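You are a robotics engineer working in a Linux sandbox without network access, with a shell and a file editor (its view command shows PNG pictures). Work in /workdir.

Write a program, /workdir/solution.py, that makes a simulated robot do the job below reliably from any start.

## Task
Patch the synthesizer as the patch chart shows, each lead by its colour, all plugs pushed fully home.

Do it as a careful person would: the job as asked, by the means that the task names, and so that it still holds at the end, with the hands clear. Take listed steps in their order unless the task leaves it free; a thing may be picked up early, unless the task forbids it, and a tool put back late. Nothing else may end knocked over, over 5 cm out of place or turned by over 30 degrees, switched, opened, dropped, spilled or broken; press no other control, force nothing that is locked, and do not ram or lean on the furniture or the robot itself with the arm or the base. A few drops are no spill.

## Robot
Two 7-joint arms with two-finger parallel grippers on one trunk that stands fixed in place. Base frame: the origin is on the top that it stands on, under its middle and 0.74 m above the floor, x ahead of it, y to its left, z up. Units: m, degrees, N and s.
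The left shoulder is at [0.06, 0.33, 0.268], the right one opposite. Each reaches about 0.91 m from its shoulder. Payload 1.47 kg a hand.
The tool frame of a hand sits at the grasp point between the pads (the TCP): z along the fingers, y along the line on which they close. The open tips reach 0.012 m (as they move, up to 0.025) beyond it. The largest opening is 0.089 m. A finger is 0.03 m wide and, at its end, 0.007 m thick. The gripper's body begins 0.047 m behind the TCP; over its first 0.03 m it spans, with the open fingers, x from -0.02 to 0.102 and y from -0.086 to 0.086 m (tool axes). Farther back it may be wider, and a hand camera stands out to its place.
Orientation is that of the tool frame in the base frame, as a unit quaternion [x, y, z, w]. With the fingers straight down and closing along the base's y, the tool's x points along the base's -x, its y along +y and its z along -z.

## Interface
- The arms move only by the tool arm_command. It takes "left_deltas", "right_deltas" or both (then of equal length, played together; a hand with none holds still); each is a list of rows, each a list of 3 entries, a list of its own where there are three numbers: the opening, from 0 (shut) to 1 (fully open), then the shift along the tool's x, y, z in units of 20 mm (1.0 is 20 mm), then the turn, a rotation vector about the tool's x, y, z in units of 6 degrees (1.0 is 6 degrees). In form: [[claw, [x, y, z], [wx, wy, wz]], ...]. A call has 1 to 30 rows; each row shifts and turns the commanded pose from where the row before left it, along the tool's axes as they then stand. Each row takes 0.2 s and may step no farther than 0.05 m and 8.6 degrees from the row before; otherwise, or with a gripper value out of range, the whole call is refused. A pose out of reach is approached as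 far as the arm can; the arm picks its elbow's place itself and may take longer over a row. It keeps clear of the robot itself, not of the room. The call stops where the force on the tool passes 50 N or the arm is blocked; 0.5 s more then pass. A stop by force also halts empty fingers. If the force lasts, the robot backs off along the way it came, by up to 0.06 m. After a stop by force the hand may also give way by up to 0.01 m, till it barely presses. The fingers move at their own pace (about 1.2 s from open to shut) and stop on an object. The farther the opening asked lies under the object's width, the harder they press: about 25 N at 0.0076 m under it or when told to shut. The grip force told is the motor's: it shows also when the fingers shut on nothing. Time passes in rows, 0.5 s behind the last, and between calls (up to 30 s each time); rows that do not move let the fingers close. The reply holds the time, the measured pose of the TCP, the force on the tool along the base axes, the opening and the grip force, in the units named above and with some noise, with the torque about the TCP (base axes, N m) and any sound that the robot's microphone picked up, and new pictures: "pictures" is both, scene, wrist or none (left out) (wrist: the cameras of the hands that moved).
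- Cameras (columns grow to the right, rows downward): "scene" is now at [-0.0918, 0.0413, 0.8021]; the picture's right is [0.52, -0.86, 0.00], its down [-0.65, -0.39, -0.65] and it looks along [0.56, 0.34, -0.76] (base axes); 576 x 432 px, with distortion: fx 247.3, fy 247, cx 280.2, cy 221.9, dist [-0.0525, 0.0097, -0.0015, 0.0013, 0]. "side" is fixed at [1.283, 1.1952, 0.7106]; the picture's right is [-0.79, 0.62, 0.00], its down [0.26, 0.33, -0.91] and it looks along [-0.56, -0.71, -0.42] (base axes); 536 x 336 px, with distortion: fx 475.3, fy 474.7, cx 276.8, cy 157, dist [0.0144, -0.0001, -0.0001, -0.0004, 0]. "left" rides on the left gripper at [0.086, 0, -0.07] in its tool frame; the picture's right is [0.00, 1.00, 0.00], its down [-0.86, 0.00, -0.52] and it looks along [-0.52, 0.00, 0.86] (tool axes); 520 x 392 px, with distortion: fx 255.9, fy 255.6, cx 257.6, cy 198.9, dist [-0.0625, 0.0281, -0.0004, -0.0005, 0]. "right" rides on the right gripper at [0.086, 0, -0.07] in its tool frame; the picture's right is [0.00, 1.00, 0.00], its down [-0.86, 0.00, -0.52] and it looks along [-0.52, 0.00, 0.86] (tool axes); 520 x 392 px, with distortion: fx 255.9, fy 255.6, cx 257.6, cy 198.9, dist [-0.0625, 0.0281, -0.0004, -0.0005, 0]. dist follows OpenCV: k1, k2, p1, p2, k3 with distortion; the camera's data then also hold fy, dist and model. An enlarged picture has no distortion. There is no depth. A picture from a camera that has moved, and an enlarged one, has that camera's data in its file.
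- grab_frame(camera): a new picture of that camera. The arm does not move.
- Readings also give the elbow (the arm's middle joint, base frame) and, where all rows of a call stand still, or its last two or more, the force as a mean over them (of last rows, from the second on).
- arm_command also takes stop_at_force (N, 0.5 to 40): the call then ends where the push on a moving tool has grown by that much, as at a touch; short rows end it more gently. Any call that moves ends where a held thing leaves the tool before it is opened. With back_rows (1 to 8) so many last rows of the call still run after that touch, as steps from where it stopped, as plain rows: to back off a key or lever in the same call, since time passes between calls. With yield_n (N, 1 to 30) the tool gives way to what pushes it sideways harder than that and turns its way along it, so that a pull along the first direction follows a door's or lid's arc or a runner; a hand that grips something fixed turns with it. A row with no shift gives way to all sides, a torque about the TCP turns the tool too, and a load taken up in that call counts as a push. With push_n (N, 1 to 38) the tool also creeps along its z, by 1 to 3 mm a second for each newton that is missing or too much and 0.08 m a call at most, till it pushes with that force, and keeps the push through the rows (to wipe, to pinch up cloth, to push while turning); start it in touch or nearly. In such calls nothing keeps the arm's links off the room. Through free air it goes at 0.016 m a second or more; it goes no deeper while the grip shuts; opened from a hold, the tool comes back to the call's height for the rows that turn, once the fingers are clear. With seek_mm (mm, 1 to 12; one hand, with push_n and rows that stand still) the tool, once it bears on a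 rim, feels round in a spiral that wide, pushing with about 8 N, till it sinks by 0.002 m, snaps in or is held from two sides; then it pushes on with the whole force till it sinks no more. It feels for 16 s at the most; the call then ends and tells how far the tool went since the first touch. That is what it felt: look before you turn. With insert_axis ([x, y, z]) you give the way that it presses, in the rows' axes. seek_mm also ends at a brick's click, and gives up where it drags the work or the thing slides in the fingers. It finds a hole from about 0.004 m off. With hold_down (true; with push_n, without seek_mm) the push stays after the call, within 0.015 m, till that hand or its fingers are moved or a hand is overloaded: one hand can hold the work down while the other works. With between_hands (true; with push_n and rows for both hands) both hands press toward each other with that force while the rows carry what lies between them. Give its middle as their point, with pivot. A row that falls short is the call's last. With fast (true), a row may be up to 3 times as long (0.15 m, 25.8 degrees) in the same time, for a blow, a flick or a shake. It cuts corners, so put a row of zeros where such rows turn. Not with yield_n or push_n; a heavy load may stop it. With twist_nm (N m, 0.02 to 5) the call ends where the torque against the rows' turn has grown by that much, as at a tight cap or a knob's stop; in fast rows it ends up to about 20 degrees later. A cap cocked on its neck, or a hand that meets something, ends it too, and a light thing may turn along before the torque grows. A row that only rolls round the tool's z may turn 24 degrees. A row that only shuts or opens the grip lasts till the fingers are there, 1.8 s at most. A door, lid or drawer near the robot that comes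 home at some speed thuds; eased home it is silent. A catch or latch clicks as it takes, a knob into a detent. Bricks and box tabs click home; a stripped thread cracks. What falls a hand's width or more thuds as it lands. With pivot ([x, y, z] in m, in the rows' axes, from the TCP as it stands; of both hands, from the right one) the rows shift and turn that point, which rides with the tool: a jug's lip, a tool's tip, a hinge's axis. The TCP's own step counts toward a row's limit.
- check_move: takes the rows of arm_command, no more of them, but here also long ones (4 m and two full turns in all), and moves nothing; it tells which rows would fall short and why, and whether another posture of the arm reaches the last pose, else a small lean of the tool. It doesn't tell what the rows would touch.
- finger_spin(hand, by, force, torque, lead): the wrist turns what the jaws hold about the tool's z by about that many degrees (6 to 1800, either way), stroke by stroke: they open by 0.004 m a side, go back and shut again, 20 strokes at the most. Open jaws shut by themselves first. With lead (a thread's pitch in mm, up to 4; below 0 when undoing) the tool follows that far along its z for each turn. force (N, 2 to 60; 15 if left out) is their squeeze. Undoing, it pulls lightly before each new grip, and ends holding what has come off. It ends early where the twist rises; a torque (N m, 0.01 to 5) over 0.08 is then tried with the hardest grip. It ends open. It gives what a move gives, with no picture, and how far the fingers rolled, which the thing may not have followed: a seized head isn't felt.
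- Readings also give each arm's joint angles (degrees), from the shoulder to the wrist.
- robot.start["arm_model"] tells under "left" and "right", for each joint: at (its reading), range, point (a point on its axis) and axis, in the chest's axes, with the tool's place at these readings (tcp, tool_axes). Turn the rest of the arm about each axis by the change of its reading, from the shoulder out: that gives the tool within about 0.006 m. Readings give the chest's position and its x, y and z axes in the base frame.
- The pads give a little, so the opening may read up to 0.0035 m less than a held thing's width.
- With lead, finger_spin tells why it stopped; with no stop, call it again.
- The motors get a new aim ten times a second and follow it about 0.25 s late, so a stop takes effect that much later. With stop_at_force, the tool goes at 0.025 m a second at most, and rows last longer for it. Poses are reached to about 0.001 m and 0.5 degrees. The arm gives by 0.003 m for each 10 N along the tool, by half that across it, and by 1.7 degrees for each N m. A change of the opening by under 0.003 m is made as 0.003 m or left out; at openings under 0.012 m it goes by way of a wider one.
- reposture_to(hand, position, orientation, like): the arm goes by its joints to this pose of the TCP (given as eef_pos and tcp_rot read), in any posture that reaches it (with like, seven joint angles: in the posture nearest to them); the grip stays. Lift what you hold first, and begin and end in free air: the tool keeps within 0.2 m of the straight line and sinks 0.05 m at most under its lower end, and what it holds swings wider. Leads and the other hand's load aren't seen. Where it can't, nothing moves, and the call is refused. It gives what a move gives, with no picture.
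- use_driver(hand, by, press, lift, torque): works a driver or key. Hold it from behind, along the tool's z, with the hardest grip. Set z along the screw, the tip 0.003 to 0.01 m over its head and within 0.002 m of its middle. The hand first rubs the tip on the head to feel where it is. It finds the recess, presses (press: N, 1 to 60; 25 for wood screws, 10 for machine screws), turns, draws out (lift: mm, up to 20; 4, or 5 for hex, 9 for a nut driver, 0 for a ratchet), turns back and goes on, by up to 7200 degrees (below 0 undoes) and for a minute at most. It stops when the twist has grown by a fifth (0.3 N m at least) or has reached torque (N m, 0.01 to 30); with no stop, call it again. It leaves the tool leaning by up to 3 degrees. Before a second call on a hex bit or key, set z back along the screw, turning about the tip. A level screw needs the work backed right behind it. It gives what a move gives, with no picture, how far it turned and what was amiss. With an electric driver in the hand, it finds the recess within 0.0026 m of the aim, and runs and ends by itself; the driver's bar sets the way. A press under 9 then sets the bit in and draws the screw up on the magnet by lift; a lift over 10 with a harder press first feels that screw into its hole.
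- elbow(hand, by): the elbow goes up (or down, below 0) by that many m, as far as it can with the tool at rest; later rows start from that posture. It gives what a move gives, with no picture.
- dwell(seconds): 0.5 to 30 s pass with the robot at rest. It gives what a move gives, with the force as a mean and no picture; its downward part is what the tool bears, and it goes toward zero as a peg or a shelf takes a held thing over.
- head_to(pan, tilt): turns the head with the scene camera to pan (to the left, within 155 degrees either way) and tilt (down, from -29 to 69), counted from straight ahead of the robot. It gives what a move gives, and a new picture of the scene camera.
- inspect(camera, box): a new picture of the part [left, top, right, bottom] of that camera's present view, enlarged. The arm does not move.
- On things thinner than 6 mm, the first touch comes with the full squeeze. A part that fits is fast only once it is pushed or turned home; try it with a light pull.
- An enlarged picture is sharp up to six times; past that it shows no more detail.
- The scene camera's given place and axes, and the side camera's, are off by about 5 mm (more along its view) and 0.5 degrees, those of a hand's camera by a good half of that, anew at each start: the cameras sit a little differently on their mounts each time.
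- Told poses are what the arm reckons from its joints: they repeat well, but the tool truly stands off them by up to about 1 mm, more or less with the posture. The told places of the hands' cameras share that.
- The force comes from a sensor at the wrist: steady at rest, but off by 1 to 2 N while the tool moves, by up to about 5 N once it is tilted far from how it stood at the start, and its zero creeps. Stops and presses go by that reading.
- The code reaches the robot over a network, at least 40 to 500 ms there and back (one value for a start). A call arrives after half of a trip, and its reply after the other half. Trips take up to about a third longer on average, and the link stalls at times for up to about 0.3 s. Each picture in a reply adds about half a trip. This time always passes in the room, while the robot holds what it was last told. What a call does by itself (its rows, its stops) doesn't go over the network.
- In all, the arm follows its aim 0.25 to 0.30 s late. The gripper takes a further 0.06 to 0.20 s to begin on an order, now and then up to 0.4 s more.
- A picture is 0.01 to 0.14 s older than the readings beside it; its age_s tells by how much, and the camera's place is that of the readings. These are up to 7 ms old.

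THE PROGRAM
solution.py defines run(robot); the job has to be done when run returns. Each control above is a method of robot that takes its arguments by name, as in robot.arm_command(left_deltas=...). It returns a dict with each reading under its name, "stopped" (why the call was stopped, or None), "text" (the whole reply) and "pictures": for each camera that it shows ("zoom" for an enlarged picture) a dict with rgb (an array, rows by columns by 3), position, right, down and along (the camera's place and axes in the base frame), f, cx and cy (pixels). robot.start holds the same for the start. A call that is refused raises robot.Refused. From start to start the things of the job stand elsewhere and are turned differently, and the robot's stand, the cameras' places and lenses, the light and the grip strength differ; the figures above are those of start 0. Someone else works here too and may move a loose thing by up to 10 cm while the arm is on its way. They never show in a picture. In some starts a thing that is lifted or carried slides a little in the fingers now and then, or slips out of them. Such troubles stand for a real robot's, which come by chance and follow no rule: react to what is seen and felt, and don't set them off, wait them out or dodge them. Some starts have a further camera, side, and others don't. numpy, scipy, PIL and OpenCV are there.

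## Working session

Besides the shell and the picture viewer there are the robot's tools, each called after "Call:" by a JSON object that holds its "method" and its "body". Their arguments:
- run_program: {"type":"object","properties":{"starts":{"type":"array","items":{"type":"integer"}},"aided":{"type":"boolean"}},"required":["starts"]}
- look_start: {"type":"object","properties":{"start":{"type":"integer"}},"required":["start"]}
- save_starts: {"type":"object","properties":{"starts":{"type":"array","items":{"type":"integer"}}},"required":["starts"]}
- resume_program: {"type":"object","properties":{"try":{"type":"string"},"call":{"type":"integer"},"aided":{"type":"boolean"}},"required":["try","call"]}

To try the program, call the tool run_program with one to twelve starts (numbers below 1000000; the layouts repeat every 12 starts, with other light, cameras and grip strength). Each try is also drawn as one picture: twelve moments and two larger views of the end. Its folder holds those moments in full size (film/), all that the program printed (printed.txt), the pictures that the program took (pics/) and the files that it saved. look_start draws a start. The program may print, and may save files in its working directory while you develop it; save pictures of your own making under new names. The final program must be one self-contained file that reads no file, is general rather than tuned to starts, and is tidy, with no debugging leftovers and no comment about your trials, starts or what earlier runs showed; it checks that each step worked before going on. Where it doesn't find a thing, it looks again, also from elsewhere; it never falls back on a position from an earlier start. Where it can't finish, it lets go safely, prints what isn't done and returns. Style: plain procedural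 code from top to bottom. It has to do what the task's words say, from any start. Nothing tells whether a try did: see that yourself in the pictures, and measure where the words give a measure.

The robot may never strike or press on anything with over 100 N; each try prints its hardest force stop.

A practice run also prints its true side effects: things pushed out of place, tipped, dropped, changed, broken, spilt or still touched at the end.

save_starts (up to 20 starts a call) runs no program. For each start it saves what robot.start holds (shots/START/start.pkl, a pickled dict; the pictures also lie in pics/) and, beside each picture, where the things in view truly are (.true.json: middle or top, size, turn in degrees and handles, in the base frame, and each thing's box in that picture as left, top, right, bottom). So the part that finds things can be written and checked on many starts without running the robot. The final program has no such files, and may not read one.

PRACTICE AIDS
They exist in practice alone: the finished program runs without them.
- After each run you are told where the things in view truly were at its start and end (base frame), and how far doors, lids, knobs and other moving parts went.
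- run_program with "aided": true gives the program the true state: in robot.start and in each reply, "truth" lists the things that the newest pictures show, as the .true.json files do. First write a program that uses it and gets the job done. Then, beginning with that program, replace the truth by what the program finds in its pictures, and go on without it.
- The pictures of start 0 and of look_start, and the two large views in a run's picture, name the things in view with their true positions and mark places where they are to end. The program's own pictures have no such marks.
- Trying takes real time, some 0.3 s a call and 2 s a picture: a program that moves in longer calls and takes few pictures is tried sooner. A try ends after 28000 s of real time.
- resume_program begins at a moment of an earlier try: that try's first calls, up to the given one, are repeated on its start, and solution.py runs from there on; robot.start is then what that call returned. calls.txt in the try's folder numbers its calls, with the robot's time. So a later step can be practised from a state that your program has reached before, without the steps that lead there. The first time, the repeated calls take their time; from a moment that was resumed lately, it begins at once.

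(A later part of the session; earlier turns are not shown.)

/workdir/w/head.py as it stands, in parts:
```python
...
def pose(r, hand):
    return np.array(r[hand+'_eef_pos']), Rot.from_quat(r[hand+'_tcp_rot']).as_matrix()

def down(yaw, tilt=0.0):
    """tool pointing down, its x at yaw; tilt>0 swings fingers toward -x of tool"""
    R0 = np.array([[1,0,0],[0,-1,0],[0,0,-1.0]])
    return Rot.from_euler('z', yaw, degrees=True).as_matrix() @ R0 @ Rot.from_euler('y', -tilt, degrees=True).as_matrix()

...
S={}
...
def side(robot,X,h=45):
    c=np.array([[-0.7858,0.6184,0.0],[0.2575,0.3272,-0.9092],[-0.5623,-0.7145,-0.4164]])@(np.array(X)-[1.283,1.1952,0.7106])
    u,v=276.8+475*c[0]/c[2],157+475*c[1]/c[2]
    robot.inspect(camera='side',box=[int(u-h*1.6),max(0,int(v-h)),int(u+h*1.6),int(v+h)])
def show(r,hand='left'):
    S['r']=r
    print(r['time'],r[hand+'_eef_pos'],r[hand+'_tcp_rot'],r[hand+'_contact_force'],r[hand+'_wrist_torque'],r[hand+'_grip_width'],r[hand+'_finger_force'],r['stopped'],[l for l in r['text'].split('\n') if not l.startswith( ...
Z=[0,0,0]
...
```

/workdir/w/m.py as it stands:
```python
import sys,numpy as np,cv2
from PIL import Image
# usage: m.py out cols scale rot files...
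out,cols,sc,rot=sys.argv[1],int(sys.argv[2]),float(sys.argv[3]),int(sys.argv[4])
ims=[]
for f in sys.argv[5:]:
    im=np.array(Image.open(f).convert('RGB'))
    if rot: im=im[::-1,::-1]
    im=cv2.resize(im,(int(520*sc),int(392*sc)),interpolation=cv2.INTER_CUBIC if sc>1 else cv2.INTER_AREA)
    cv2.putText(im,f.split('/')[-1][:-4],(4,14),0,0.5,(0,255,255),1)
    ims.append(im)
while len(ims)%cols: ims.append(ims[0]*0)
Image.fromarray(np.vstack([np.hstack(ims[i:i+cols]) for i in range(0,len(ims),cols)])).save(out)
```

```bash
cd /workdir; sed -i "s/,\[k for k in r if not k.startswith(('left_','right_','chest','head'))\])/)/" w/head.py; p=runs/005_start0; sed "s/\['stopped', 'text'.*//" $p/printed.txt; python3 w/m.py w/a.png 4 0.95 0 $(ls $p/pics/*.png | sort | tail -n 9)
```

```text
26.8 [0.5204, -0.4979, 0.1795] [-0.003, 1.0, -0.002, -0.001] [-0.1, 0.2, 0.0] [-0.04, -0.02, -0.01] 0.0 19.8 None [] 
jgo [ 30.   -6.7 -37.4 119.2  -4.5  66.3  84.6] [24.5, -6.4, -32.2, 119.3, -3.9, 66.1, 84.2] 29.2 [0.4998, -0.4002, 0.25] None
jgo [ 40.  -16.2 -25.8 128.3  -7.6  66.5  18.1] [37.7, -16.1, -23.5, 128.5, -7.2, 66.2, 17.8] 31.5 [0.4497, -0.249, 0.2499] None
jgo [ 55.  -34.5 -18.4 152.8  26.2  40.8 -69.4] [54.6, -34.3, -18.0, 152.6, 26.1, 41.2, -69.3] 34.1 [0.3199, -0.0501, 0.2501] None
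jgo [ 55.   -8.4  -3.7 148.   61.3  24.1 -93.5] [53.3, -8.5, -2.1, 148.0, 61.5, 24.5, -93.5] 35.7 [0.315, 0.0351, 0.1503] None
go right [0.315 0.035 0.08 ] err [ 0.1  0.  -0.4] [0.18 0.23 0.04] None [54.8, 4.0, -2.1, 145.2, 85.3, 21.2, -117.6] [-0.1, 0.1, -0.5] 0.0 36.9
go right [0.345 0.035 0.08 ] err [-19.7  -0.1   0.5] [-0.02  0.08  0.14] stopped in row 5 (right hand): the force on the tool changed by as much as was asked; the commanded pose now lies on the row's line, as far along as the tool got [54.0, 4.8, -2.6, 144.1, 83.5, 21.9, -116.8] [-0.7, 0.4, -0.3] 0.0 38.9
38.9 [0.3253, 0.0349, 0.0805] [0.669, 0.679, 0.211, -0.215] [-0.7, 0.4, -0.3] [-0.02, 0.01, 0.0] 0.0 19.8 stopped in row 5 (right hand): the force on the tool changed by as much as was asked; the commanded pose now lies on the row's line, as far along as the tool got ["stopped in row 5 (right hand): the force on the tool changed by as much as was asked; the commanded pose now lies on the row's line, as far along as the tool got"] 
40.4 [0.5021, 0.0449, 0.0671] [1.0, 0.01, 0.001, -0.001] [-0.2, 0.2, -0.3] [-0.02, -0.03, 0.01] 0.0141 25.0 None [] 
41.3 [0.4947, 0.0448, 0.0676] [1.0, 0.01, 0.0, -0.001] [0.6, 0.1, 0.8] [-0.01, 0.03, 0.01] 0.0141 25.2 None [] 
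     R [0.3252, 0.0349, 0.0804] [-0.2, 0.5, -0.4]
42.2 [0.4902, 0.045, 0.0681] [1.0, 0.013, 0.005, 0.001] [5.7, -1.2, -0.6] [-0.01, -0.13, 0.07] 0.0141 24.8 None [] 
     R [0.3252, 0.0349, 0.0805] [-0.3, 0.4, -0.5]
43.1 [0.4873, 0.0449, 0.0682] [1.0, 0.012, 0.005, 0.001] [5.3, -0.8, -0.2] [-0.01, -0.14, 0.06] 0.0141 25.5 None [] 
     R [0.3252, 0.0349, 0.0804] [0.0, 0.5, -0.4]
44.0 [0.4856, 0.045, 0.068] [1.0, 0.012, 0.004, 0.001] [5.6, -0.8, -0.1] [-0.01, -0.09, 0.05] 0.0141 25.2 None [] 
     R [0.3252, 0.0349, 0.0805] [-0.3, 0.4, -0.5]
45.0 [0.484, 0.0448, 0.0682] [1.0, 0.012, 0.005, 0.001] [6.5, -0.8, -0.7] [-0.01, -0.16, 0.05] 0.0141 24.8 None [] 
     R [0.3252, 0.0349, 0.0805] [-0.1, 0.4, -0.5]
45.9 [0.483, 0.045, 0.0685] [1.0, 0.013, 0.008, 0.002] [9.5, -1.3, -2.3] [-0.07, -0.27, 0.09] 0.0141 25.0 None [] 
     R [0.3252, 0.0349, 0.0805] [0.0, 0.6, -0.6]
46.9 [0.4826, 0.0451, 0.0687] [1.0, 0.014, 0.01, 0.002] [11.8, -1.5, -3.6] [-0.03, -0.33, 0.07] 0.0141 25.3 None [] 
     R [0.3252, 0.0349, 0.0805] [-0.2, 0.3, -0.2]
47.8 [0.4825, 0.0451, 0.0688] [1.0, 0.014, 0.011, 0.003] [14.6, -2.4, -3.6] [-0.04, -0.35, 0.05] 0.0141 24.6 None [] 
     R [0.3252, 0.0349, 0.0805] [-0.3, 0.4, -0.6]
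48.8 [0.4824, 0.0452, 0.0688] [1.0, 0.015, 0.013, 0.003] [19.4, -3.4, -5.6] [-0.06, -0.41, 0.03] 0.0141 24.6 None [] 
     R [0.3251, 0.0349, 0.0805] [-0.5, 0.6, -0.3]
49.7 [0.4809, 0.045, 0.0688] [1.0, 0.014, 0.014, 0.003] [20.9, -3.6, -6.4] [-0.09, -0.44, -0.01] 0.0141 24.7 None [] 
     R [0.3241, 0.0349, 0.0804] [-2.8, -0.3, 0.5]
50.6 [0.4805, 0.0449, 0.0689] [1.0, 0.014, 0.015, 0.004] [23.5, -3.9, -7.8] [-0.13, -0.44, -0.03] 0.0141 25.0 None [] 
     R [0.3238, 0.0349, 0.0803] [-4.1, -0.6, 1.1]
51.5 [0.4793, 0.0449, 0.0691] [1.0, 0.014, 0.017, 0.004] [24.7, -4.8, -8.3] [-0.11, -0.52, -0.06] 0.0141 24.5 None [] 
     R [0.3228, 0.0351, 0.0803] [-5.6, -0.6, 1.3]
52.4 [0.4783, 0.0448, 0.0691] [1.0, 0.014, 0.018, 0.004] [26.4, -4.3, -8.7] [-0.11, -0.54, -0.1] 0.0141 24.9 None [] 
     R [0.3218, 0.0349, 0.0804] [-7.1, -0.8, 1.7]
53.4 [0.4765, 0.0451, 0.0691] [1.0, 0.013, 0.018, 0.005] [27.2, -5.0, -9.2] [-0.11, -0.61, -0.12] 0.0141 25.1 None [] 
     R [0.3204, 0.0351, 0.0803] [-8.9, -1.1, 2.3]
54.3 [0.4754, 0.0453, 0.0694] [1.0, 0.014, 0.02, 0.005] [29.4, -5.3, -10.5] [-0.12, -0.64, -0.13] 0.0141 25.0 None [] 
     R [0.32, 0.0351, 0.0803] [-9.9, -0.9, 2.6]
55.3 [0.4747, 0.045, 0.0696] [1.0, 0.014, 0.021, 0.005] [30.6, -4.7, -9.7] [-0.1, -0.67, -0.16] 0.0141 24.4 None [] 
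     R [0.3199, 0.0352, 0.0803] [-9.8, -1.0, 2.7]
56.2 [0.4726, 0.0451, 0.0701] [1.0, 0.015, 0.021, 0.006] [30.5, -4.8, -9.5] [-0.09, -0.67, -0.14] 0.0141 24.3 None [] 
     R [0.3196, 0.0354, 0.0801] [-10.5, -1.0, 3.1]
57.1 [0.4705, 0.0452, 0.0702] [1.0, 0.015, 0.022, 0.006] [31.2, -5.1, -9.6] [-0.09, -0.72, -0.17] 0.0141 24.9 None [] 
     R [0.3191, 0.0355, 0.08] [-11.4, -1.4, 3.1]
58.1 [0.4691, 0.0451, 0.0704] [1.0, 0.015, 0.022, 0.006] [31.9, -5.0, -9.5] [-0.14, -0.7, -0.18] 0.0141 25.3 None [] 
     R [0.3189, 0.0354, 0.0801] [-11.7, -1.4, 3.3]
59.0 [0.4621, 0.045, 0.07] [1.0, 0.013, 0.012, 0.004] [20.5, -1.5, -3.2] [-0.06, -0.43, -0.11] 0.0141 25.0 None [] 
     R [0.3187, 0.0354, 0.0801] [-11.6, -1.6, 3.0]
60.7 [0.4617, 0.0412, 0.0698] [1.0, 0.012, 0.007, 0.003] [24.0, -9.2, -6.8] [0.05, 0.18, -0.14] 0.0208 0.1 None [] 
61.8 [0.4626, 0.0443, 0.0977] [1.0, 0.011, 0.002, 0.0] [0.0, 0.1, 0.1] [-0.01, -0.01, 0.0] 0.0227 0.1 None [] 
90.06483817100525
```

View /workdir/w/a.png

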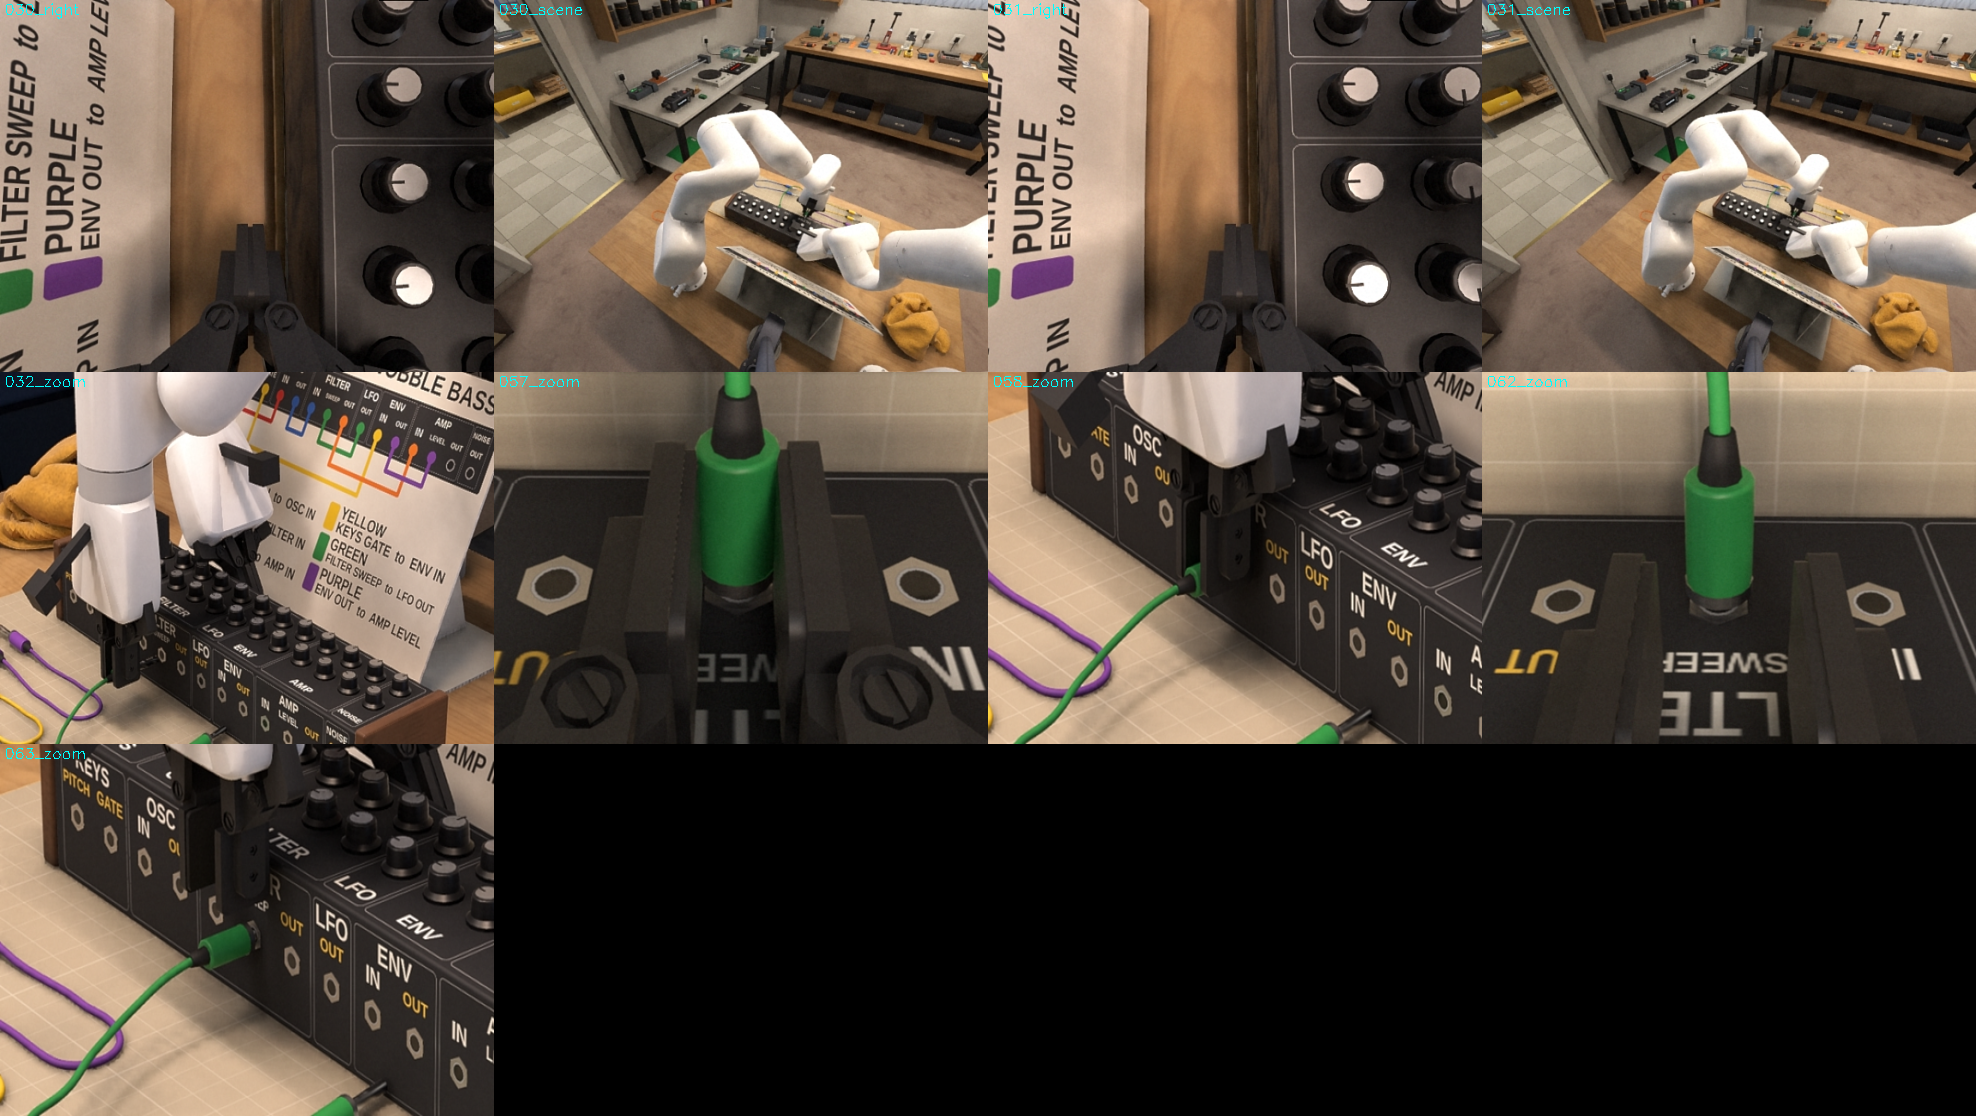

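```bash
cd /workdir; cat runs/005_start0/calls.txt | tr '\n' ';'
cp w/head.py solution.py; cat >> solution.py <<'E'
def run(robot):
    S['r']=robot.start
    t0=time.time()
    J=np.array([0.4515,0.0453,0.0465])
    show(robot.start)
    show(robot.arm_command(left_deltas=[[0,[0.2,0,0],Z]]))
    show(robot.arm_command(left_deltas=[[0.22,Z,Z]]))
    show(robot.arm_command(left_deltas=[[0.22,[1.3,0,0],Z]]))
    show(robot.arm_command(left_deltas=[[0.0,Z,Z]]))
    robot.inspect(camera='left',box=[190,210,326,312])
    side(robot,J,25)
    show(robot.arm_command(left_deltas=[[0.125,Z,Z]]))
    robot.inspect(camera='left',box=[190,210,326,312])
    for i in range(22):
        r=robot.arm_command(left_deltas=[[0.125,[-0.25 if i<1 else -0.1,0,0],Z]]);show(r); print('     R',r['right_eef_pos'],r['right_contact_force'])
        if r['left_contact_force'][0]>38: break
    robot.inspect(camera='left',box=[190,210,326,312])
    side(robot,J,25)
    show(robot.arm_command(left_deltas=[[0.125,[1.0,0,0],Z]]))
    show(robot.arm_command(left_deltas=[[0.25,Z,Z],[0.25,[0,0,-1.5],Z]]))
    robot.inspect(camera='left',box=[190,180,326,282])
    side(robot,J,25)
    print(time.time()-t0)
E
```

```text
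1 1.3 s reposture_to;2 4.4 s arm_command;3 7.5 s arm_command;4 8.5 s reposture_to;5 11.6 s arm_command;6 12.7 s arm_command;7 14.7 s arm_command;8 15.8 s arm_command;9 17.3 s arm_command;10 17.6 s inspect;11 17.9 s inspect;12 19.2 s arm_command;13 19.5 s inspect;14 19.8 s inspect;15 23.0 s arm_command;16 24.3 s arm_command;17 24.6 s inspect;18 26.8 s arm_command;19 29.2 s reposture_to;20 31.5 s reposture_to;21 34.1 s reposture_to;22 35.7 s reposture_to;23 36.9 s arm_command;24 38.9 s arm_command;25 39.3 s inspect;26 40.4 s arm_command;27 41.3 s arm_command;28 42.2 s arm_command;29 43.1 s arm_command;30 44.0 s arm_command;31 45.0 s arm_command;32 45.9 s arm_command;33 46.9 s arm_command;34 47.8 s arm_command;35 48.8 s arm_command;36 49.7 s arm_command;37 50.6 s arm_command;38 51.5 s arm_command;39 52.4 s arm_command;40 53.4 s arm_command;41 54.3 s arm_command;42 55.3 s arm_command;43 56.2 s arm_command;44 57.1 s arm_command;45 58.1 s arm_command;46 59.0 s arm_command;47 59.2 s inspect;48 59.5 s inspect;49 60.7 s arm_command;50 61.8 s arm_command;51 62.0 s inspect;52 62.4 s inspect;
```

Call:
{"method": "resume_program", "body": {"try": "005_start0", "call": 33, "aided": true}}

```text
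start 0: the program ran to its end; ended at 72 s after 29 calls; force stops 0; side effects: synth case is still touched; picture: runs/006_start0/film.png
truly, at the start (base frame, m): red patch lead middle [0.441, 0.655, 0.003]; red patch plug middle [0.497, 0.558, 0.007], turned -8.0 degrees; red patch plug middle [0.464, 0.545, 0.007], turned -150.0 degrees; yellow patch lead middle [0.617, -0.027, 0.015]; yellow patch plug middle [0.638, -0.137, 0.019], turned -7.0 degrees; yellow patch plug middle [0.602, -0.138, 0.019], turned -167.0 degrees; blue patch lead middle [0.612, 0.293, 0.015]; blue patch plug middle [0.632, 0.183, 0.019], turned -14.0 degrees; blue patch plug middle [0.596, 0.182, 0.019], turned -145.0 degrees; green patch lead middle [0.536, 0.292, 0.015]; green patch plug middle [0.557, 0.181, 0.019], turned -13.0 degrees; green patch plug middle [0.521, 0.18, 0.019], turned -160.0 degrees; orange patch lead middle [0.2, 0.58, 0.003]; orange patch plug middle [0.239, 0.475, 0.007], turned 2.0 degrees; orange patch plug middle [0.204, 0.468, 0.007], turned -157.0 degrees; purple patch lead middle [0.542, -0.028, 0.015]
truly, at the end (base frame, m): red patch lead middle [0.441, 0.655, 0.003]; red patch plug middle [0.497, 0.558, 0.007], turned -8.0 degrees; red patch plug middle [0.464, 0.545, 0.007], turned -150.0 degrees; yellow patch lead middle [0.617, -0.027, 0.015]; yellow patch plug middle [0.637, -0.137, 0.019], turned -27.0 degrees; yellow patch plug middle [0.602, -0.138, 0.019], turned -155.0 degrees; blue patch lead middle [0.596, 0.255, 0.015]; blue patch plug middle [0.643, 0.159, 0.019], turned -164.0 degrees; blue patch plug middle [0.594, 0.134, 0.019], turned 6.0 degrees; green patch lead middle [0.572, 0.113, 0.03]; green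 patch plug middle [0.456, 0.045, 0.048], turned -88.0 degrees; green patch plug middle [0.475, 0.166, 0.019], turned -81.0 degrees; orange patch lead middle [0.2, 0.58, 0.003]; orange patch plug middle [0.239, 0.475, 0.007], turned 2.0 degrees; orange patch plug middle [0.204, 0.468, 0.007], turned -157.0 degrees; purple patch lead middle [0.542, -0.028, 0.015]
.03, -0.29, 0.05] 0.0112 0.6 None []
     R [0.3252, 0.0348, 0.0804] [-0.5, 0.6, -0.2]
57.1 [0.5053, 0.0459, 0.0683] [1.0, 0.013, 0.012, 0.002] [15.9, -2.7, -5.7] [-0.05, -0.41, 0.06] 0.0112 0.1 None []
     R [0.3251, 0.0348, 0.0804] [-0.3, 0.6, -0.1]
58.0 [0.505, 0.046, 0.0683] [1.0, 0.014, 0.014, 0.003] [17.8, -2.6, -6.8] [-0.07, -0.48, 0.05] 0.0112 0.1 None []
     R [0.3251, 0.0348, 0.0804] [-0.7, 0.6, -0.2]
58.9 [0.5047, 0.0458, 0.0687] [1.0, 0.015, 0.017, 0.004] [21.0, -2.9, -6.5] [-0.05, -0.49, 0.05] 0.0112 0.8 None []
     R [0.3248, 0.035, 0.0804] [-2.1, 0.1, 0.1]
59.8 [0.5036, 0.0457, 0.0689] [1.0, 0.015, 0.018, 0.004] [23.7, -3.9, -9.6] [-0.1, -0.63, 0.06] 0.0112 0.8 None []
     R [0.3237, 0.0348, 0.0802] [-4.5, -1.1, 1.9]
60.8 [0.5026, 0.0456, 0.069] [1.0, 0.016, 0.019, 0.005] [25.6, -4.4, -9.4] [-0.11, -0.6, 0.06] 0.0112 0.1 None []
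     R [0.3227, 0.035, 0.0803] [-6.2, -0.4, 1.2]
61.7 [0.5017, 0.0455, 0.0691] [1.0, 0.015, 0.021, 0.005] [27.5, -5.0, -11.0] [-0.1, -0.69, 0.08] 0.0112 0.2 None []
     R [0.322, 0.035, 0.0804] [-7.2, -0.8, 1.9]
62.6 [0.4997, 0.0458, 0.0692] [1.0, 0.015, 0.021, 0.005] [27.0, -5.1, -11.0] [-0.11, -0.71, 0.08] 0.0112 0.2 None []
     R [0.3203, 0.0351, 0.0804] [-11.0, -0.4, 2.2]
63.5 [0.4984, 0.0463, 0.069] [1.0, 0.016, 0.023, 0.005] [30.1, -5.2, -11.6] [-0.12, -0.78, 0.08] 0.0112 0.0 None []
     R [0.3193, 0.0355, 0.0803] [-11.9, -0.9, 3.1]
64.5 [0.4976, 0.0473, 0.0694] [1.0, 0.02, 0.024, 0.005] [31.3, -4.9, -11.8] [-0.05, -0.8, 0.29] 0.0125 3.1 None []
     R [0.319, 0.0355, 0.0803] [-12.8, -0.9, 3.4]
65.4 [0.4967, 0.0471, 0.0693] [0.999, 0.022, 0.026, 0.005] [32.7, -5.4, -13.1] [-0.06, -0.87, 0.31] 0.0125 3.9 None []
     R [0.3182, 0.0356, 0.0804] [-13.9, -0.9, 3.9]
66.3 [0.4953, 0.0471, 0.0695] [0.999, 0.022, 0.026, 0.005] [33.3, -4.9, -13.1] [-0.07, -0.86, 0.31] 0.0125 3.6 None []
     R [0.3172, 0.0356, 0.0805] [-16.0, -1.3, 5.0]
67.2 [0.4942, 0.0472, 0.0694] [0.999, 0.022, 0.027, 0.005] [35.8, -4.9, -12.8] [-0.11, -0.94, 0.33] 0.0125 3.2 None []
     R [0.3163, 0.0356, 0.0805] [-18.5, -2.5, 6.9]
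68.2 [0.4937, 0.0473, 0.0695] [0.999, 0.023, 0.029, 0.006] [38.2, -4.9, -12.7] [-0.12, -1.0, 0.35] 0.0128 3.7 None []
     R [0.3159, 0.0357, 0.0805] [-19.3, -2.5, 7.6]
70.2 [0.4951, 0.0451, 0.0675] [1.0, 0.012, 0.002, -0.002] [3.8, -0.4, 0.2] [-0.02, -0.08, -0.01] 0.0109 0.0 None []
71.8 [0.4932, 0.0453, 0.0974] [1.0, 0.012, 0.002, -0.002] [0.2, -0.2, 0.3] [0.01, 0.01, -0.02] 0.0227 0.0 None []
67.23982667922974
```

```bash
cd /workdir; p=runs/006_start0; cat $p/printed.txt; python3 w/m.py w/a.png 4 0.95 1 $(ls $p/pics/*.png | sort | tail -n 7)
```

```text
46.9 [0.4829, 0.0451, 0.0684] [1.0, 0.014, 0.01, 0.001] [11.8, -1.5, -3.6] [-0.03, -0.33, 0.07] 0.0141 25.5 None []
47.8 [0.4832, 0.0448, 0.068] [1.0, 0.012, 0.004, 0.0] [4.6, -0.5, 0.0] [-0.01, -0.12, 0.04] 0.0141 25.0 None []
49.4 [0.4831, 0.0449, 0.0678] [1.0, 0.011, 0.003, 0.0] [-0.1, 0.1, 0.0] [-0.01, -0.01, 0.0] 0.0195 0.0 None []
50.3 [0.5067, 0.0451, 0.0673] [1.0, 0.011, 0.003, 0.001] [-0.4, -0.2, -0.1] [0.02, -0.06, 0.0] 0.0195 0.0 None []
51.8 [0.5062, 0.0456, 0.0666] [1.0, 0.011, 0.003, 0.0] [-0.7, 0.3, 0.0] [-0.01, -0.04, -0.01] 0.0088 24.4 None []
53.9 [0.5062, 0.0456, 0.0666] [1.0, 0.011, 0.003, 0.0] [-0.2, 0.1, -0.1] [-0.02, -0.04, 0.01] 0.0112 0.1 None []
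55.2 [0.5057, 0.0459, 0.0678] [1.0, 0.013, 0.008, 0.002] [8.1, -1.6, -3.4] [-0.05, -0.24, 0.05] 0.0112 0.4 None []
     R [0.3252, 0.0348, 0.0804] [-0.4, 0.6, -0.3]
56.1 [0.5055, 0.0459, 0.068] [1.0, 0.012, 0.01, 0.002] [11.5, -1.8, -3.9] [-0.03, -0.29, 0.05] 0.0112 0.6 None []
     R [0.3252, 0.0348, 0.0804] [-0.5, 0.6, -0.2]
57.1 [0.5053, 0.0459, 0.0683] [1.0, 0.013, 0.012, 0.002] [15.9, -2.7, -5.7] [-0.05, -0.41, 0.06] 0.0112 0.1 None []
     R [0.3251, 0.0348, 0.0804] [-0.3, 0.6, -0.1]
58.0 [0.505, 0.046, 0.0683] [1.0, 0.014, 0.014, 0.003] [17.8, -2.6, -6.8] [-0.07, -0.48, 0.05] 0.0112 0.1 None []
     R [0.3251, 0.0348, 0.0804] [-0.7, 0.6, -0.2]
58.9 [0.5047, 0.0458, 0.0687] [1.0, 0.015, 0.017, 0.004] [21.0, -2.9, -6.5] [-0.05, -0.49, 0.05] 0.0112 0.8 None []
     R [0.3248, 0.035, 0.0804] [-2.1, 0.1, 0.1]
59.8 [0.5036, 0.0457, 0.0689] [1.0, 0.015, 0.018, 0.004] [23.7, -3.9, -9.6] [-0.1, -0.63, 0.06] 0.0112 0.8 None []
     R [0.3237, 0.0348, 0.0802] [-4.5, -1.1, 1.9]
60.8 [0.5026, 0.0456, 0.069] [1.0, 0.016, 0.019, 0.005] [25.6, -4.4, -9.4] [-0.11, -0.6, 0.06] 0.0112 0.1 None []
     R [0.3227, 0.035, 0.0803] [-6.2, -0.4, 1.2]
61.7 [0.5017, 0.0455, 0.0691] [1.0, 0.015, 0.021, 0.005] [27.5, -5.0, -11.0] [-0.1, -0.69, 0.08] 0.0112 0.2 None []
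     R [0.322, 0.035, 0.0804] [-7.2, -0.8, 1.9]
62.6 [0.4997, 0.0458, 0.0692] [1.0, 0.015, 0.021, 0.005] [27.0, -5.1, -11.0] [-0.11, -0.71, 0.08] 0.0112 0.2 None []
     R [0.3203, 0.0351, 0.0804] [-11.0, -0.4, 2.2]
63.5 [0.4984, 0.0463, 0.069] [1.0, 0.016, 0.023, 0.005] [30.1, -5.2, -11.6] [-0.12, -0.78, 0.08] 0.0112 0.0 None []
     R [0.3193, 0.0355, 0.0803] [-11.9, -0.9, 3.1]
64.5 [0.4976, 0.0473, 0.0694] [1.0, 0.02, 0.024, 0.005] [31.3, -4.9, -11.8] [-0.05, -0.8, 0.29] 0.0125 3.1 None []
     R [0.319, 0.0355, 0.0803] [-12.8, -0.9, 3.4]
65.4 [0.4967, 0.0471, 0.0693] [0.999, 0.022, 0.026, 0.005] [32.7, -5.4, -13.1] [-0.06, -0.87, 0.31] 0.0125 3.9 None []
     R [0.3182, 0.0356, 0.0804] [-13.9, -0.9, 3.9]
66.3 [0.4953, 0.0471, 0.0695] [0.999, 0.022, 0.026, 0.005] [33.3, -4.9, -13.1] [-0.07, -0.86, 0.31] 0.0125 3.6 None []
     R [0.3172, 0.0356, 0.0805] [-16.0, -1.3, 5.0]
67.2 [0.4942, 0.0472, 0.0694] [0.999, 0.022, 0.027, 0.005] [35.8, -4.9, -12.8] [-0.11, -0.94, 0.33] 0.0125 3.2 None []
     R [0.3163, 0.0356, 0.0805] [-18.5, -2.5, 6.9]
68.2 [0.4937, 0.0473, 0.0695] [0.999, 0.023, 0.029, 0.006] [38.2, -4.9, -12.7] [-0.12, -1.0, 0.35] 0.0128 3.7 None []
     R [0.3159, 0.0357, 0.0805] [-19.3, -2.5, 7.6]
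70.2 [0.4951, 0.0451, 0.0675] [1.0, 0.012, 0.002, -0.002] [3.8, -0.4, 0.2] [-0.02, -0.08, -0.01] 0.0109 0.0 None []
71.8 [0.4932, 0.0453, 0.0974] [1.0, 0.012, 0.002, -0.002] [0.2, -0.2, 0.3] [0.01, 0.01, -0.02] 0.0227 0.0 None []
67.23982667922974
```

View /workdir/w/a.png

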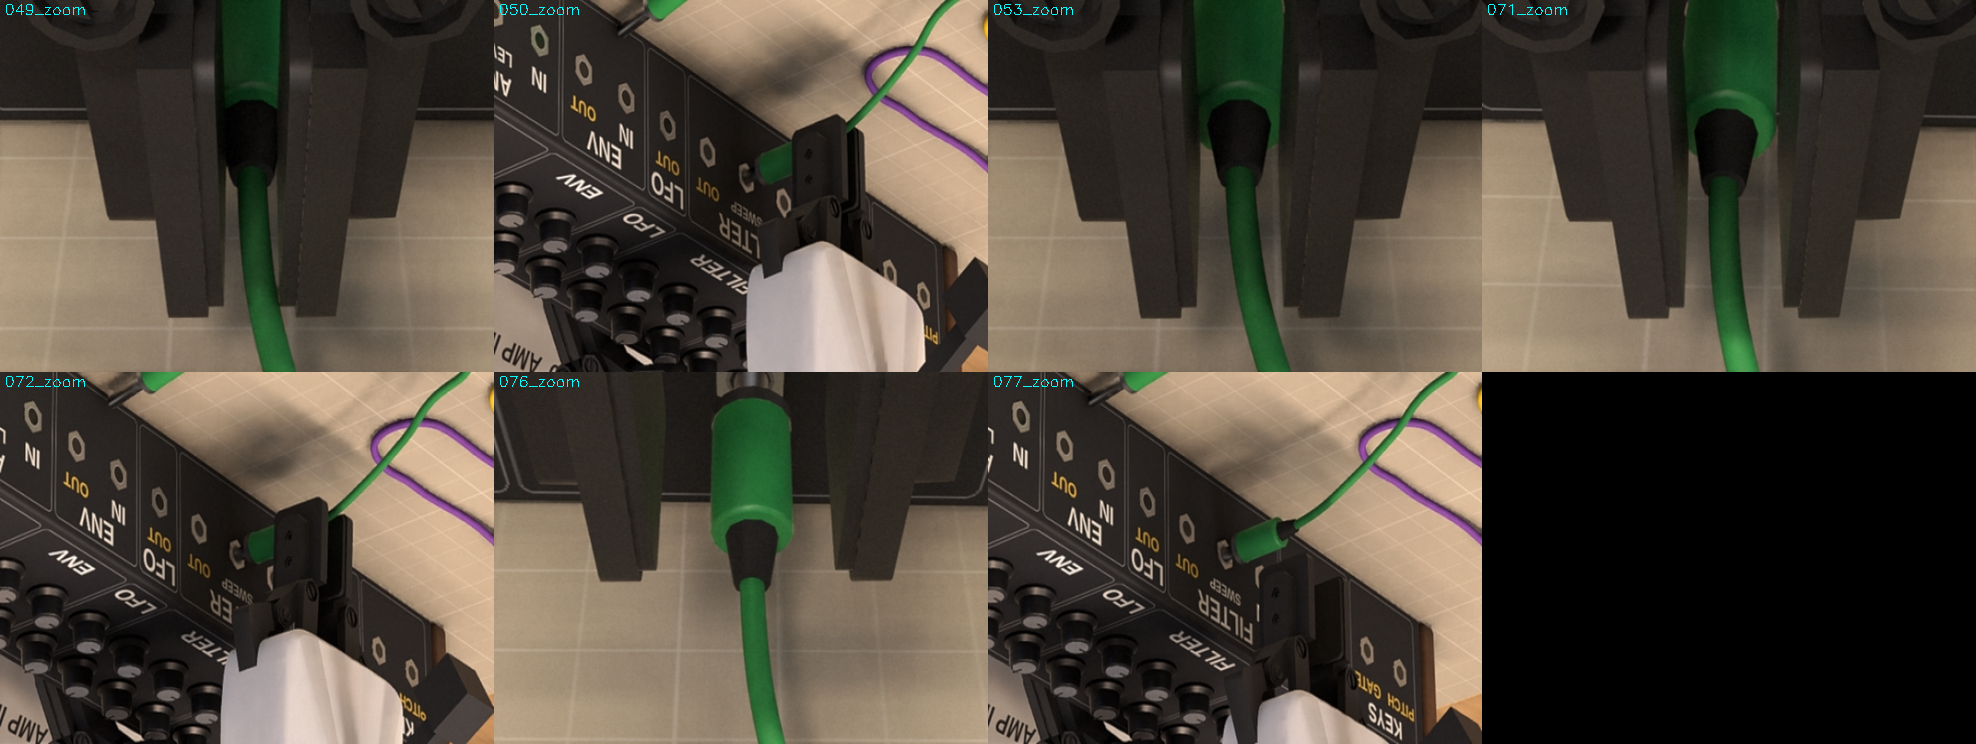

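```bash
cd /workdir; 
cp w/head.py solution.py; cat >> solution.py <<'E'
def run(robot):
    S['r']=robot.start
    t0=time.time()
    J=np.array([0.4515,0.0453,0.0465])
    r=robot.start
    pref=np.array([0.4831,0.0449,0.0678]); Rref=down(1.2)
    for i in range(24):
        p,R=pose(r,'left'); F=Rref.T@np.array(r['left_contact_force']); e=Rref.T@(pref-p)
        rv=np.degrees(Rot.from_matrix(R.T@Rref).as_rotvec())
        d=e*0.6+F*0.00012; d[0]=-0.0012
        r=robot.arm_command(left_deltas=[[0,list(d/0.02),list(rv*0.8/6)]]);print('cmd',(d*1000).round(2).tolist(),(rv*0.8).round(2).tolist());show(r); print('     R',r['right_eef_pos'],r['right_contact_force'],r['left_joint angles'])
        if r['left_contact_force'][0]>36: break
    robot.inspect(camera='left',box=[190,210,326,312])
    side(robot,J,25)
    show(robot.arm_command(left_deltas=[[0,[0.7,0,0],Z]]))
    show(robot.arm_command(left_deltas=[[0.22,Z,Z]]))
    show(robot.arm_command(left_deltas=[[0.22,[0.2,0,-1.5],Z]]))
    robot.inspect(camera='left',box=[190,180,326,282])
    side(robot,J,25)
    print(time.time()-t0)
E
```

```text
(no output)
```

Call:
{"method": "resume_program", "body": {"try": "005_start0", "call": 33}}

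```text
start 0: the program ran to its end; ended at 75 s after 31 calls; force stops 0; side effects: synth case is still touched; picture: runs/007_start0/film.png
truly, at the start (base frame, m): red patch lead middle [0.441, 0.655, 0.003]; red patch plug middle [0.497, 0.558, 0.007], turned -8.0 degrees; red patch plug middle [0.464, 0.545, 0.007], turned -150.0 degrees; yellow patch lead middle [0.617, -0.027, 0.015]; yellow patch plug middle [0.638, -0.137, 0.019], turned -7.0 degrees; yellow patch plug middle [0.602, -0.138, 0.019], turned -167.0 degrees; blue patch lead middle [0.612, 0.293, 0.015]; blue patch plug middle [0.632, 0.183, 0.019], turned -14.0 degrees; blue patch plug middle [0.596, 0.182, 0.019], turned -145.0 degrees; green patch lead middle [0.536, 0.292, 0.015]; green patch plug middle [0.557, 0.181, 0.019], turned -13.0 degrees; green patch plug middle [0.521, 0.18, 0.019], turned -160.0 degrees; orange patch lead middle [0.2, 0.58, 0.003]; orange patch plug middle [0.239, 0.475, 0.007], turned 2.0 degrees; orange patch plug middle [0.204, 0.468, 0.007], turned -157.0 degrees; purple patch lead middle [0.542, -0.028, 0.015]
truly, at the end (base frame, m): red patch lead middle [0.441, 0.655, 0.003]; red patch plug middle [0.497, 0.558, 0.007], turned -8.0 degrees; red patch plug middle [0.464, 0.545, 0.007], turned -150.0 degrees; yellow patch lead middle [0.617, -0.027, 0.015]; yellow patch plug middle [0.637, -0.137, 0.019], turned -153.0 degrees; yellow patch plug middle [0.601, -0.138, 0.019], turned -168.0 degrees; blue patch lead middle [0.599, 0.26, 0.015]; blue patch plug middle [0.639, 0.165, 0.019], turned -171.0 degrees; blue patch plug middle [0.598, 0.139, 0.019], turned 7.0 degrees; green patch lead middle [0.571, 0.114, 0.03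]; green patch plug middle [0.453, 0.044, 0.048], turned 153.0 degrees; green patch plug middle [0.48, 0.162, 0.019], turned -74.0 degrees; orange patch lead middle [0.2, 0.58, 0.003]; orange patch plug middle [0.239, 0.475, 0.007], turned 2.0 degrees; orange patch plug middle [0.204, 0.468, 0.007], turned -157.0 degrees; purple patch lead middle [0.542, -0.028, 0.015]
.02] 0.0141 25.2 None []
     R [0.3244, 0.0348, 0.0804] [-3.2, 0.3, -0.2] [52.7, 19.7, -18.3, 121.4, 9.6, 39.8, 29.3]
cmd [-1.2, 0.26, 0.53] [0.19, -0.27, 0.05]
62.8 [0.4702, 0.0445, 0.0682] [1.0, 0.011, 0.003, 0.0] [24.9, -2.2, -3.4] [-0.07, -0.64, -0.06] 0.0141 24.6 None []
     R [0.3243, 0.0348, 0.0804] [-3.7, 0.0, 0.2] [52.8, 19.8, -18.4, 121.2, 9.3, 40.0, 29.7]
cmd [-1.2, 0.25, 0.65] [0.0, -0.27, 0.05]
63.7 [0.4699, 0.0444, 0.0682] [1.0, 0.012, -0.001, -0.002] [25.3, -1.0, -1.5] [-0.03, -0.7, -0.09] 0.0141 25.0 None []
     R [0.324, 0.0347, 0.0806] [-4.6, -0.8, 0.6] [52.7, 20.0, -18.3, 120.9, 9.4, 40.6, 29.6]
cmd [-1.2, 0.05, 0.42] [-0.18, 0.09, 0.14]
64.7 [0.4691, 0.0444, 0.0685] [1.0, 0.01, -0.002, 0.002] [26.9, -1.9, -2.4] [-0.04, -0.64, -0.02] 0.0141 25.0 None []
     R [0.3231, 0.0348, 0.0804] [-5.8, -0.7, 1.2] [52.5, 19.8, -18.1, 121.1, 9.8, 40.4, 28.9]
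cmd [-1.2, 0.17, 0.71] [0.18, 0.19, -0.04]
65.7 [0.469, 0.0443, 0.0685] [1.0, 0.01, -0.002, 0.0] [27.7, -1.5, -1.3] [-0.07, -0.57, -0.08] 0.0141 25.3 None []
     R [0.3231, 0.0349, 0.0804] [-6.0, -0.7, 1.1] [52.6, 19.9, -18.2, 121.1, 9.6, 40.5, 29.2]
cmd [-1.2, 0.07, 0.58] [-0.0, 0.18, -0.04]
66.6 [0.4688, 0.0444, 0.0685] [1.0, 0.011, 0.0, 0.001] [28.2, -0.5, 0.7] [0.01, -0.47, -0.13] 0.0141 24.8 None []
     R [0.3231, 0.0349, 0.0804] [-6.2, -0.8, 1.1] [52.6, 19.7, -18.2, 121.3, 9.6, 40.2, 29.4]
cmd [-1.2, 0.01, 0.34] [0.09, 0.0, 0.05]
67.5 [0.4682, 0.0443, 0.0684] [1.0, 0.009, 0.003, 0.0] [29.9, -1.5, -1.0] [-0.06, -0.6, -0.06] 0.0141 24.7 None []
     R [0.3228, 0.0349, 0.0804] [-6.3, -0.6, 1.3] [52.9, 19.5, -18.3, 121.8, 9.1, 39.7, 29.7]
cmd [-1.2, 0.08, 0.48] [0.0, -0.27, -0.13]
68.4 [0.4669, 0.0439, 0.0683] [1.0, 0.01, 0.003, 0.001] [29.9, -0.7, -0.6] [-0.03, -0.63, -0.14] 0.0141 24.9 None []
     R [0.3221, 0.035, 0.0802] [-7.5, -1.1, 1.7] [53.0, 19.4, -18.2, 121.9, 9.2, 39.7, 29.8]
cmd [-1.2, -0.24, 0.37] [0.09, -0.27, -0.04]
69.3 [0.4664, 0.0437, 0.0682] [1.0, 0.011, 0.0, -0.003] [30.5, -0.7, 0.6] [0.04, -0.67, -0.19] 0.0141 24.8 None []
     R [0.3221, 0.035, 0.0802] [-7.6, -1.0, 1.7] [53.0, 19.6, -18.3, 121.5, 9.0, 40.4, 30.0]
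71.0 [0.4671, 0.0436, 0.0673] [1.0, 0.007, -0.016, -0.008] [2.7, 4.6, 13.3] [0.08, -0.18, -0.08] 0.0141 25.1 None []
73.0 [0.4671, 0.0436, 0.0674] [1.0, 0.007, -0.015, -0.008] [0.0, 0.0, -0.1] [0.0, 0.0, 0.0] 0.0195 0.1 None []
74.0 [0.4664, 0.0428, 0.0883] [1.0, 0.006, -0.024, -0.008] [-0.4, -0.2, 0.2] [0.03, -0.06, 0.0] 0.0195 0.0 None []
74.50859236717224
```

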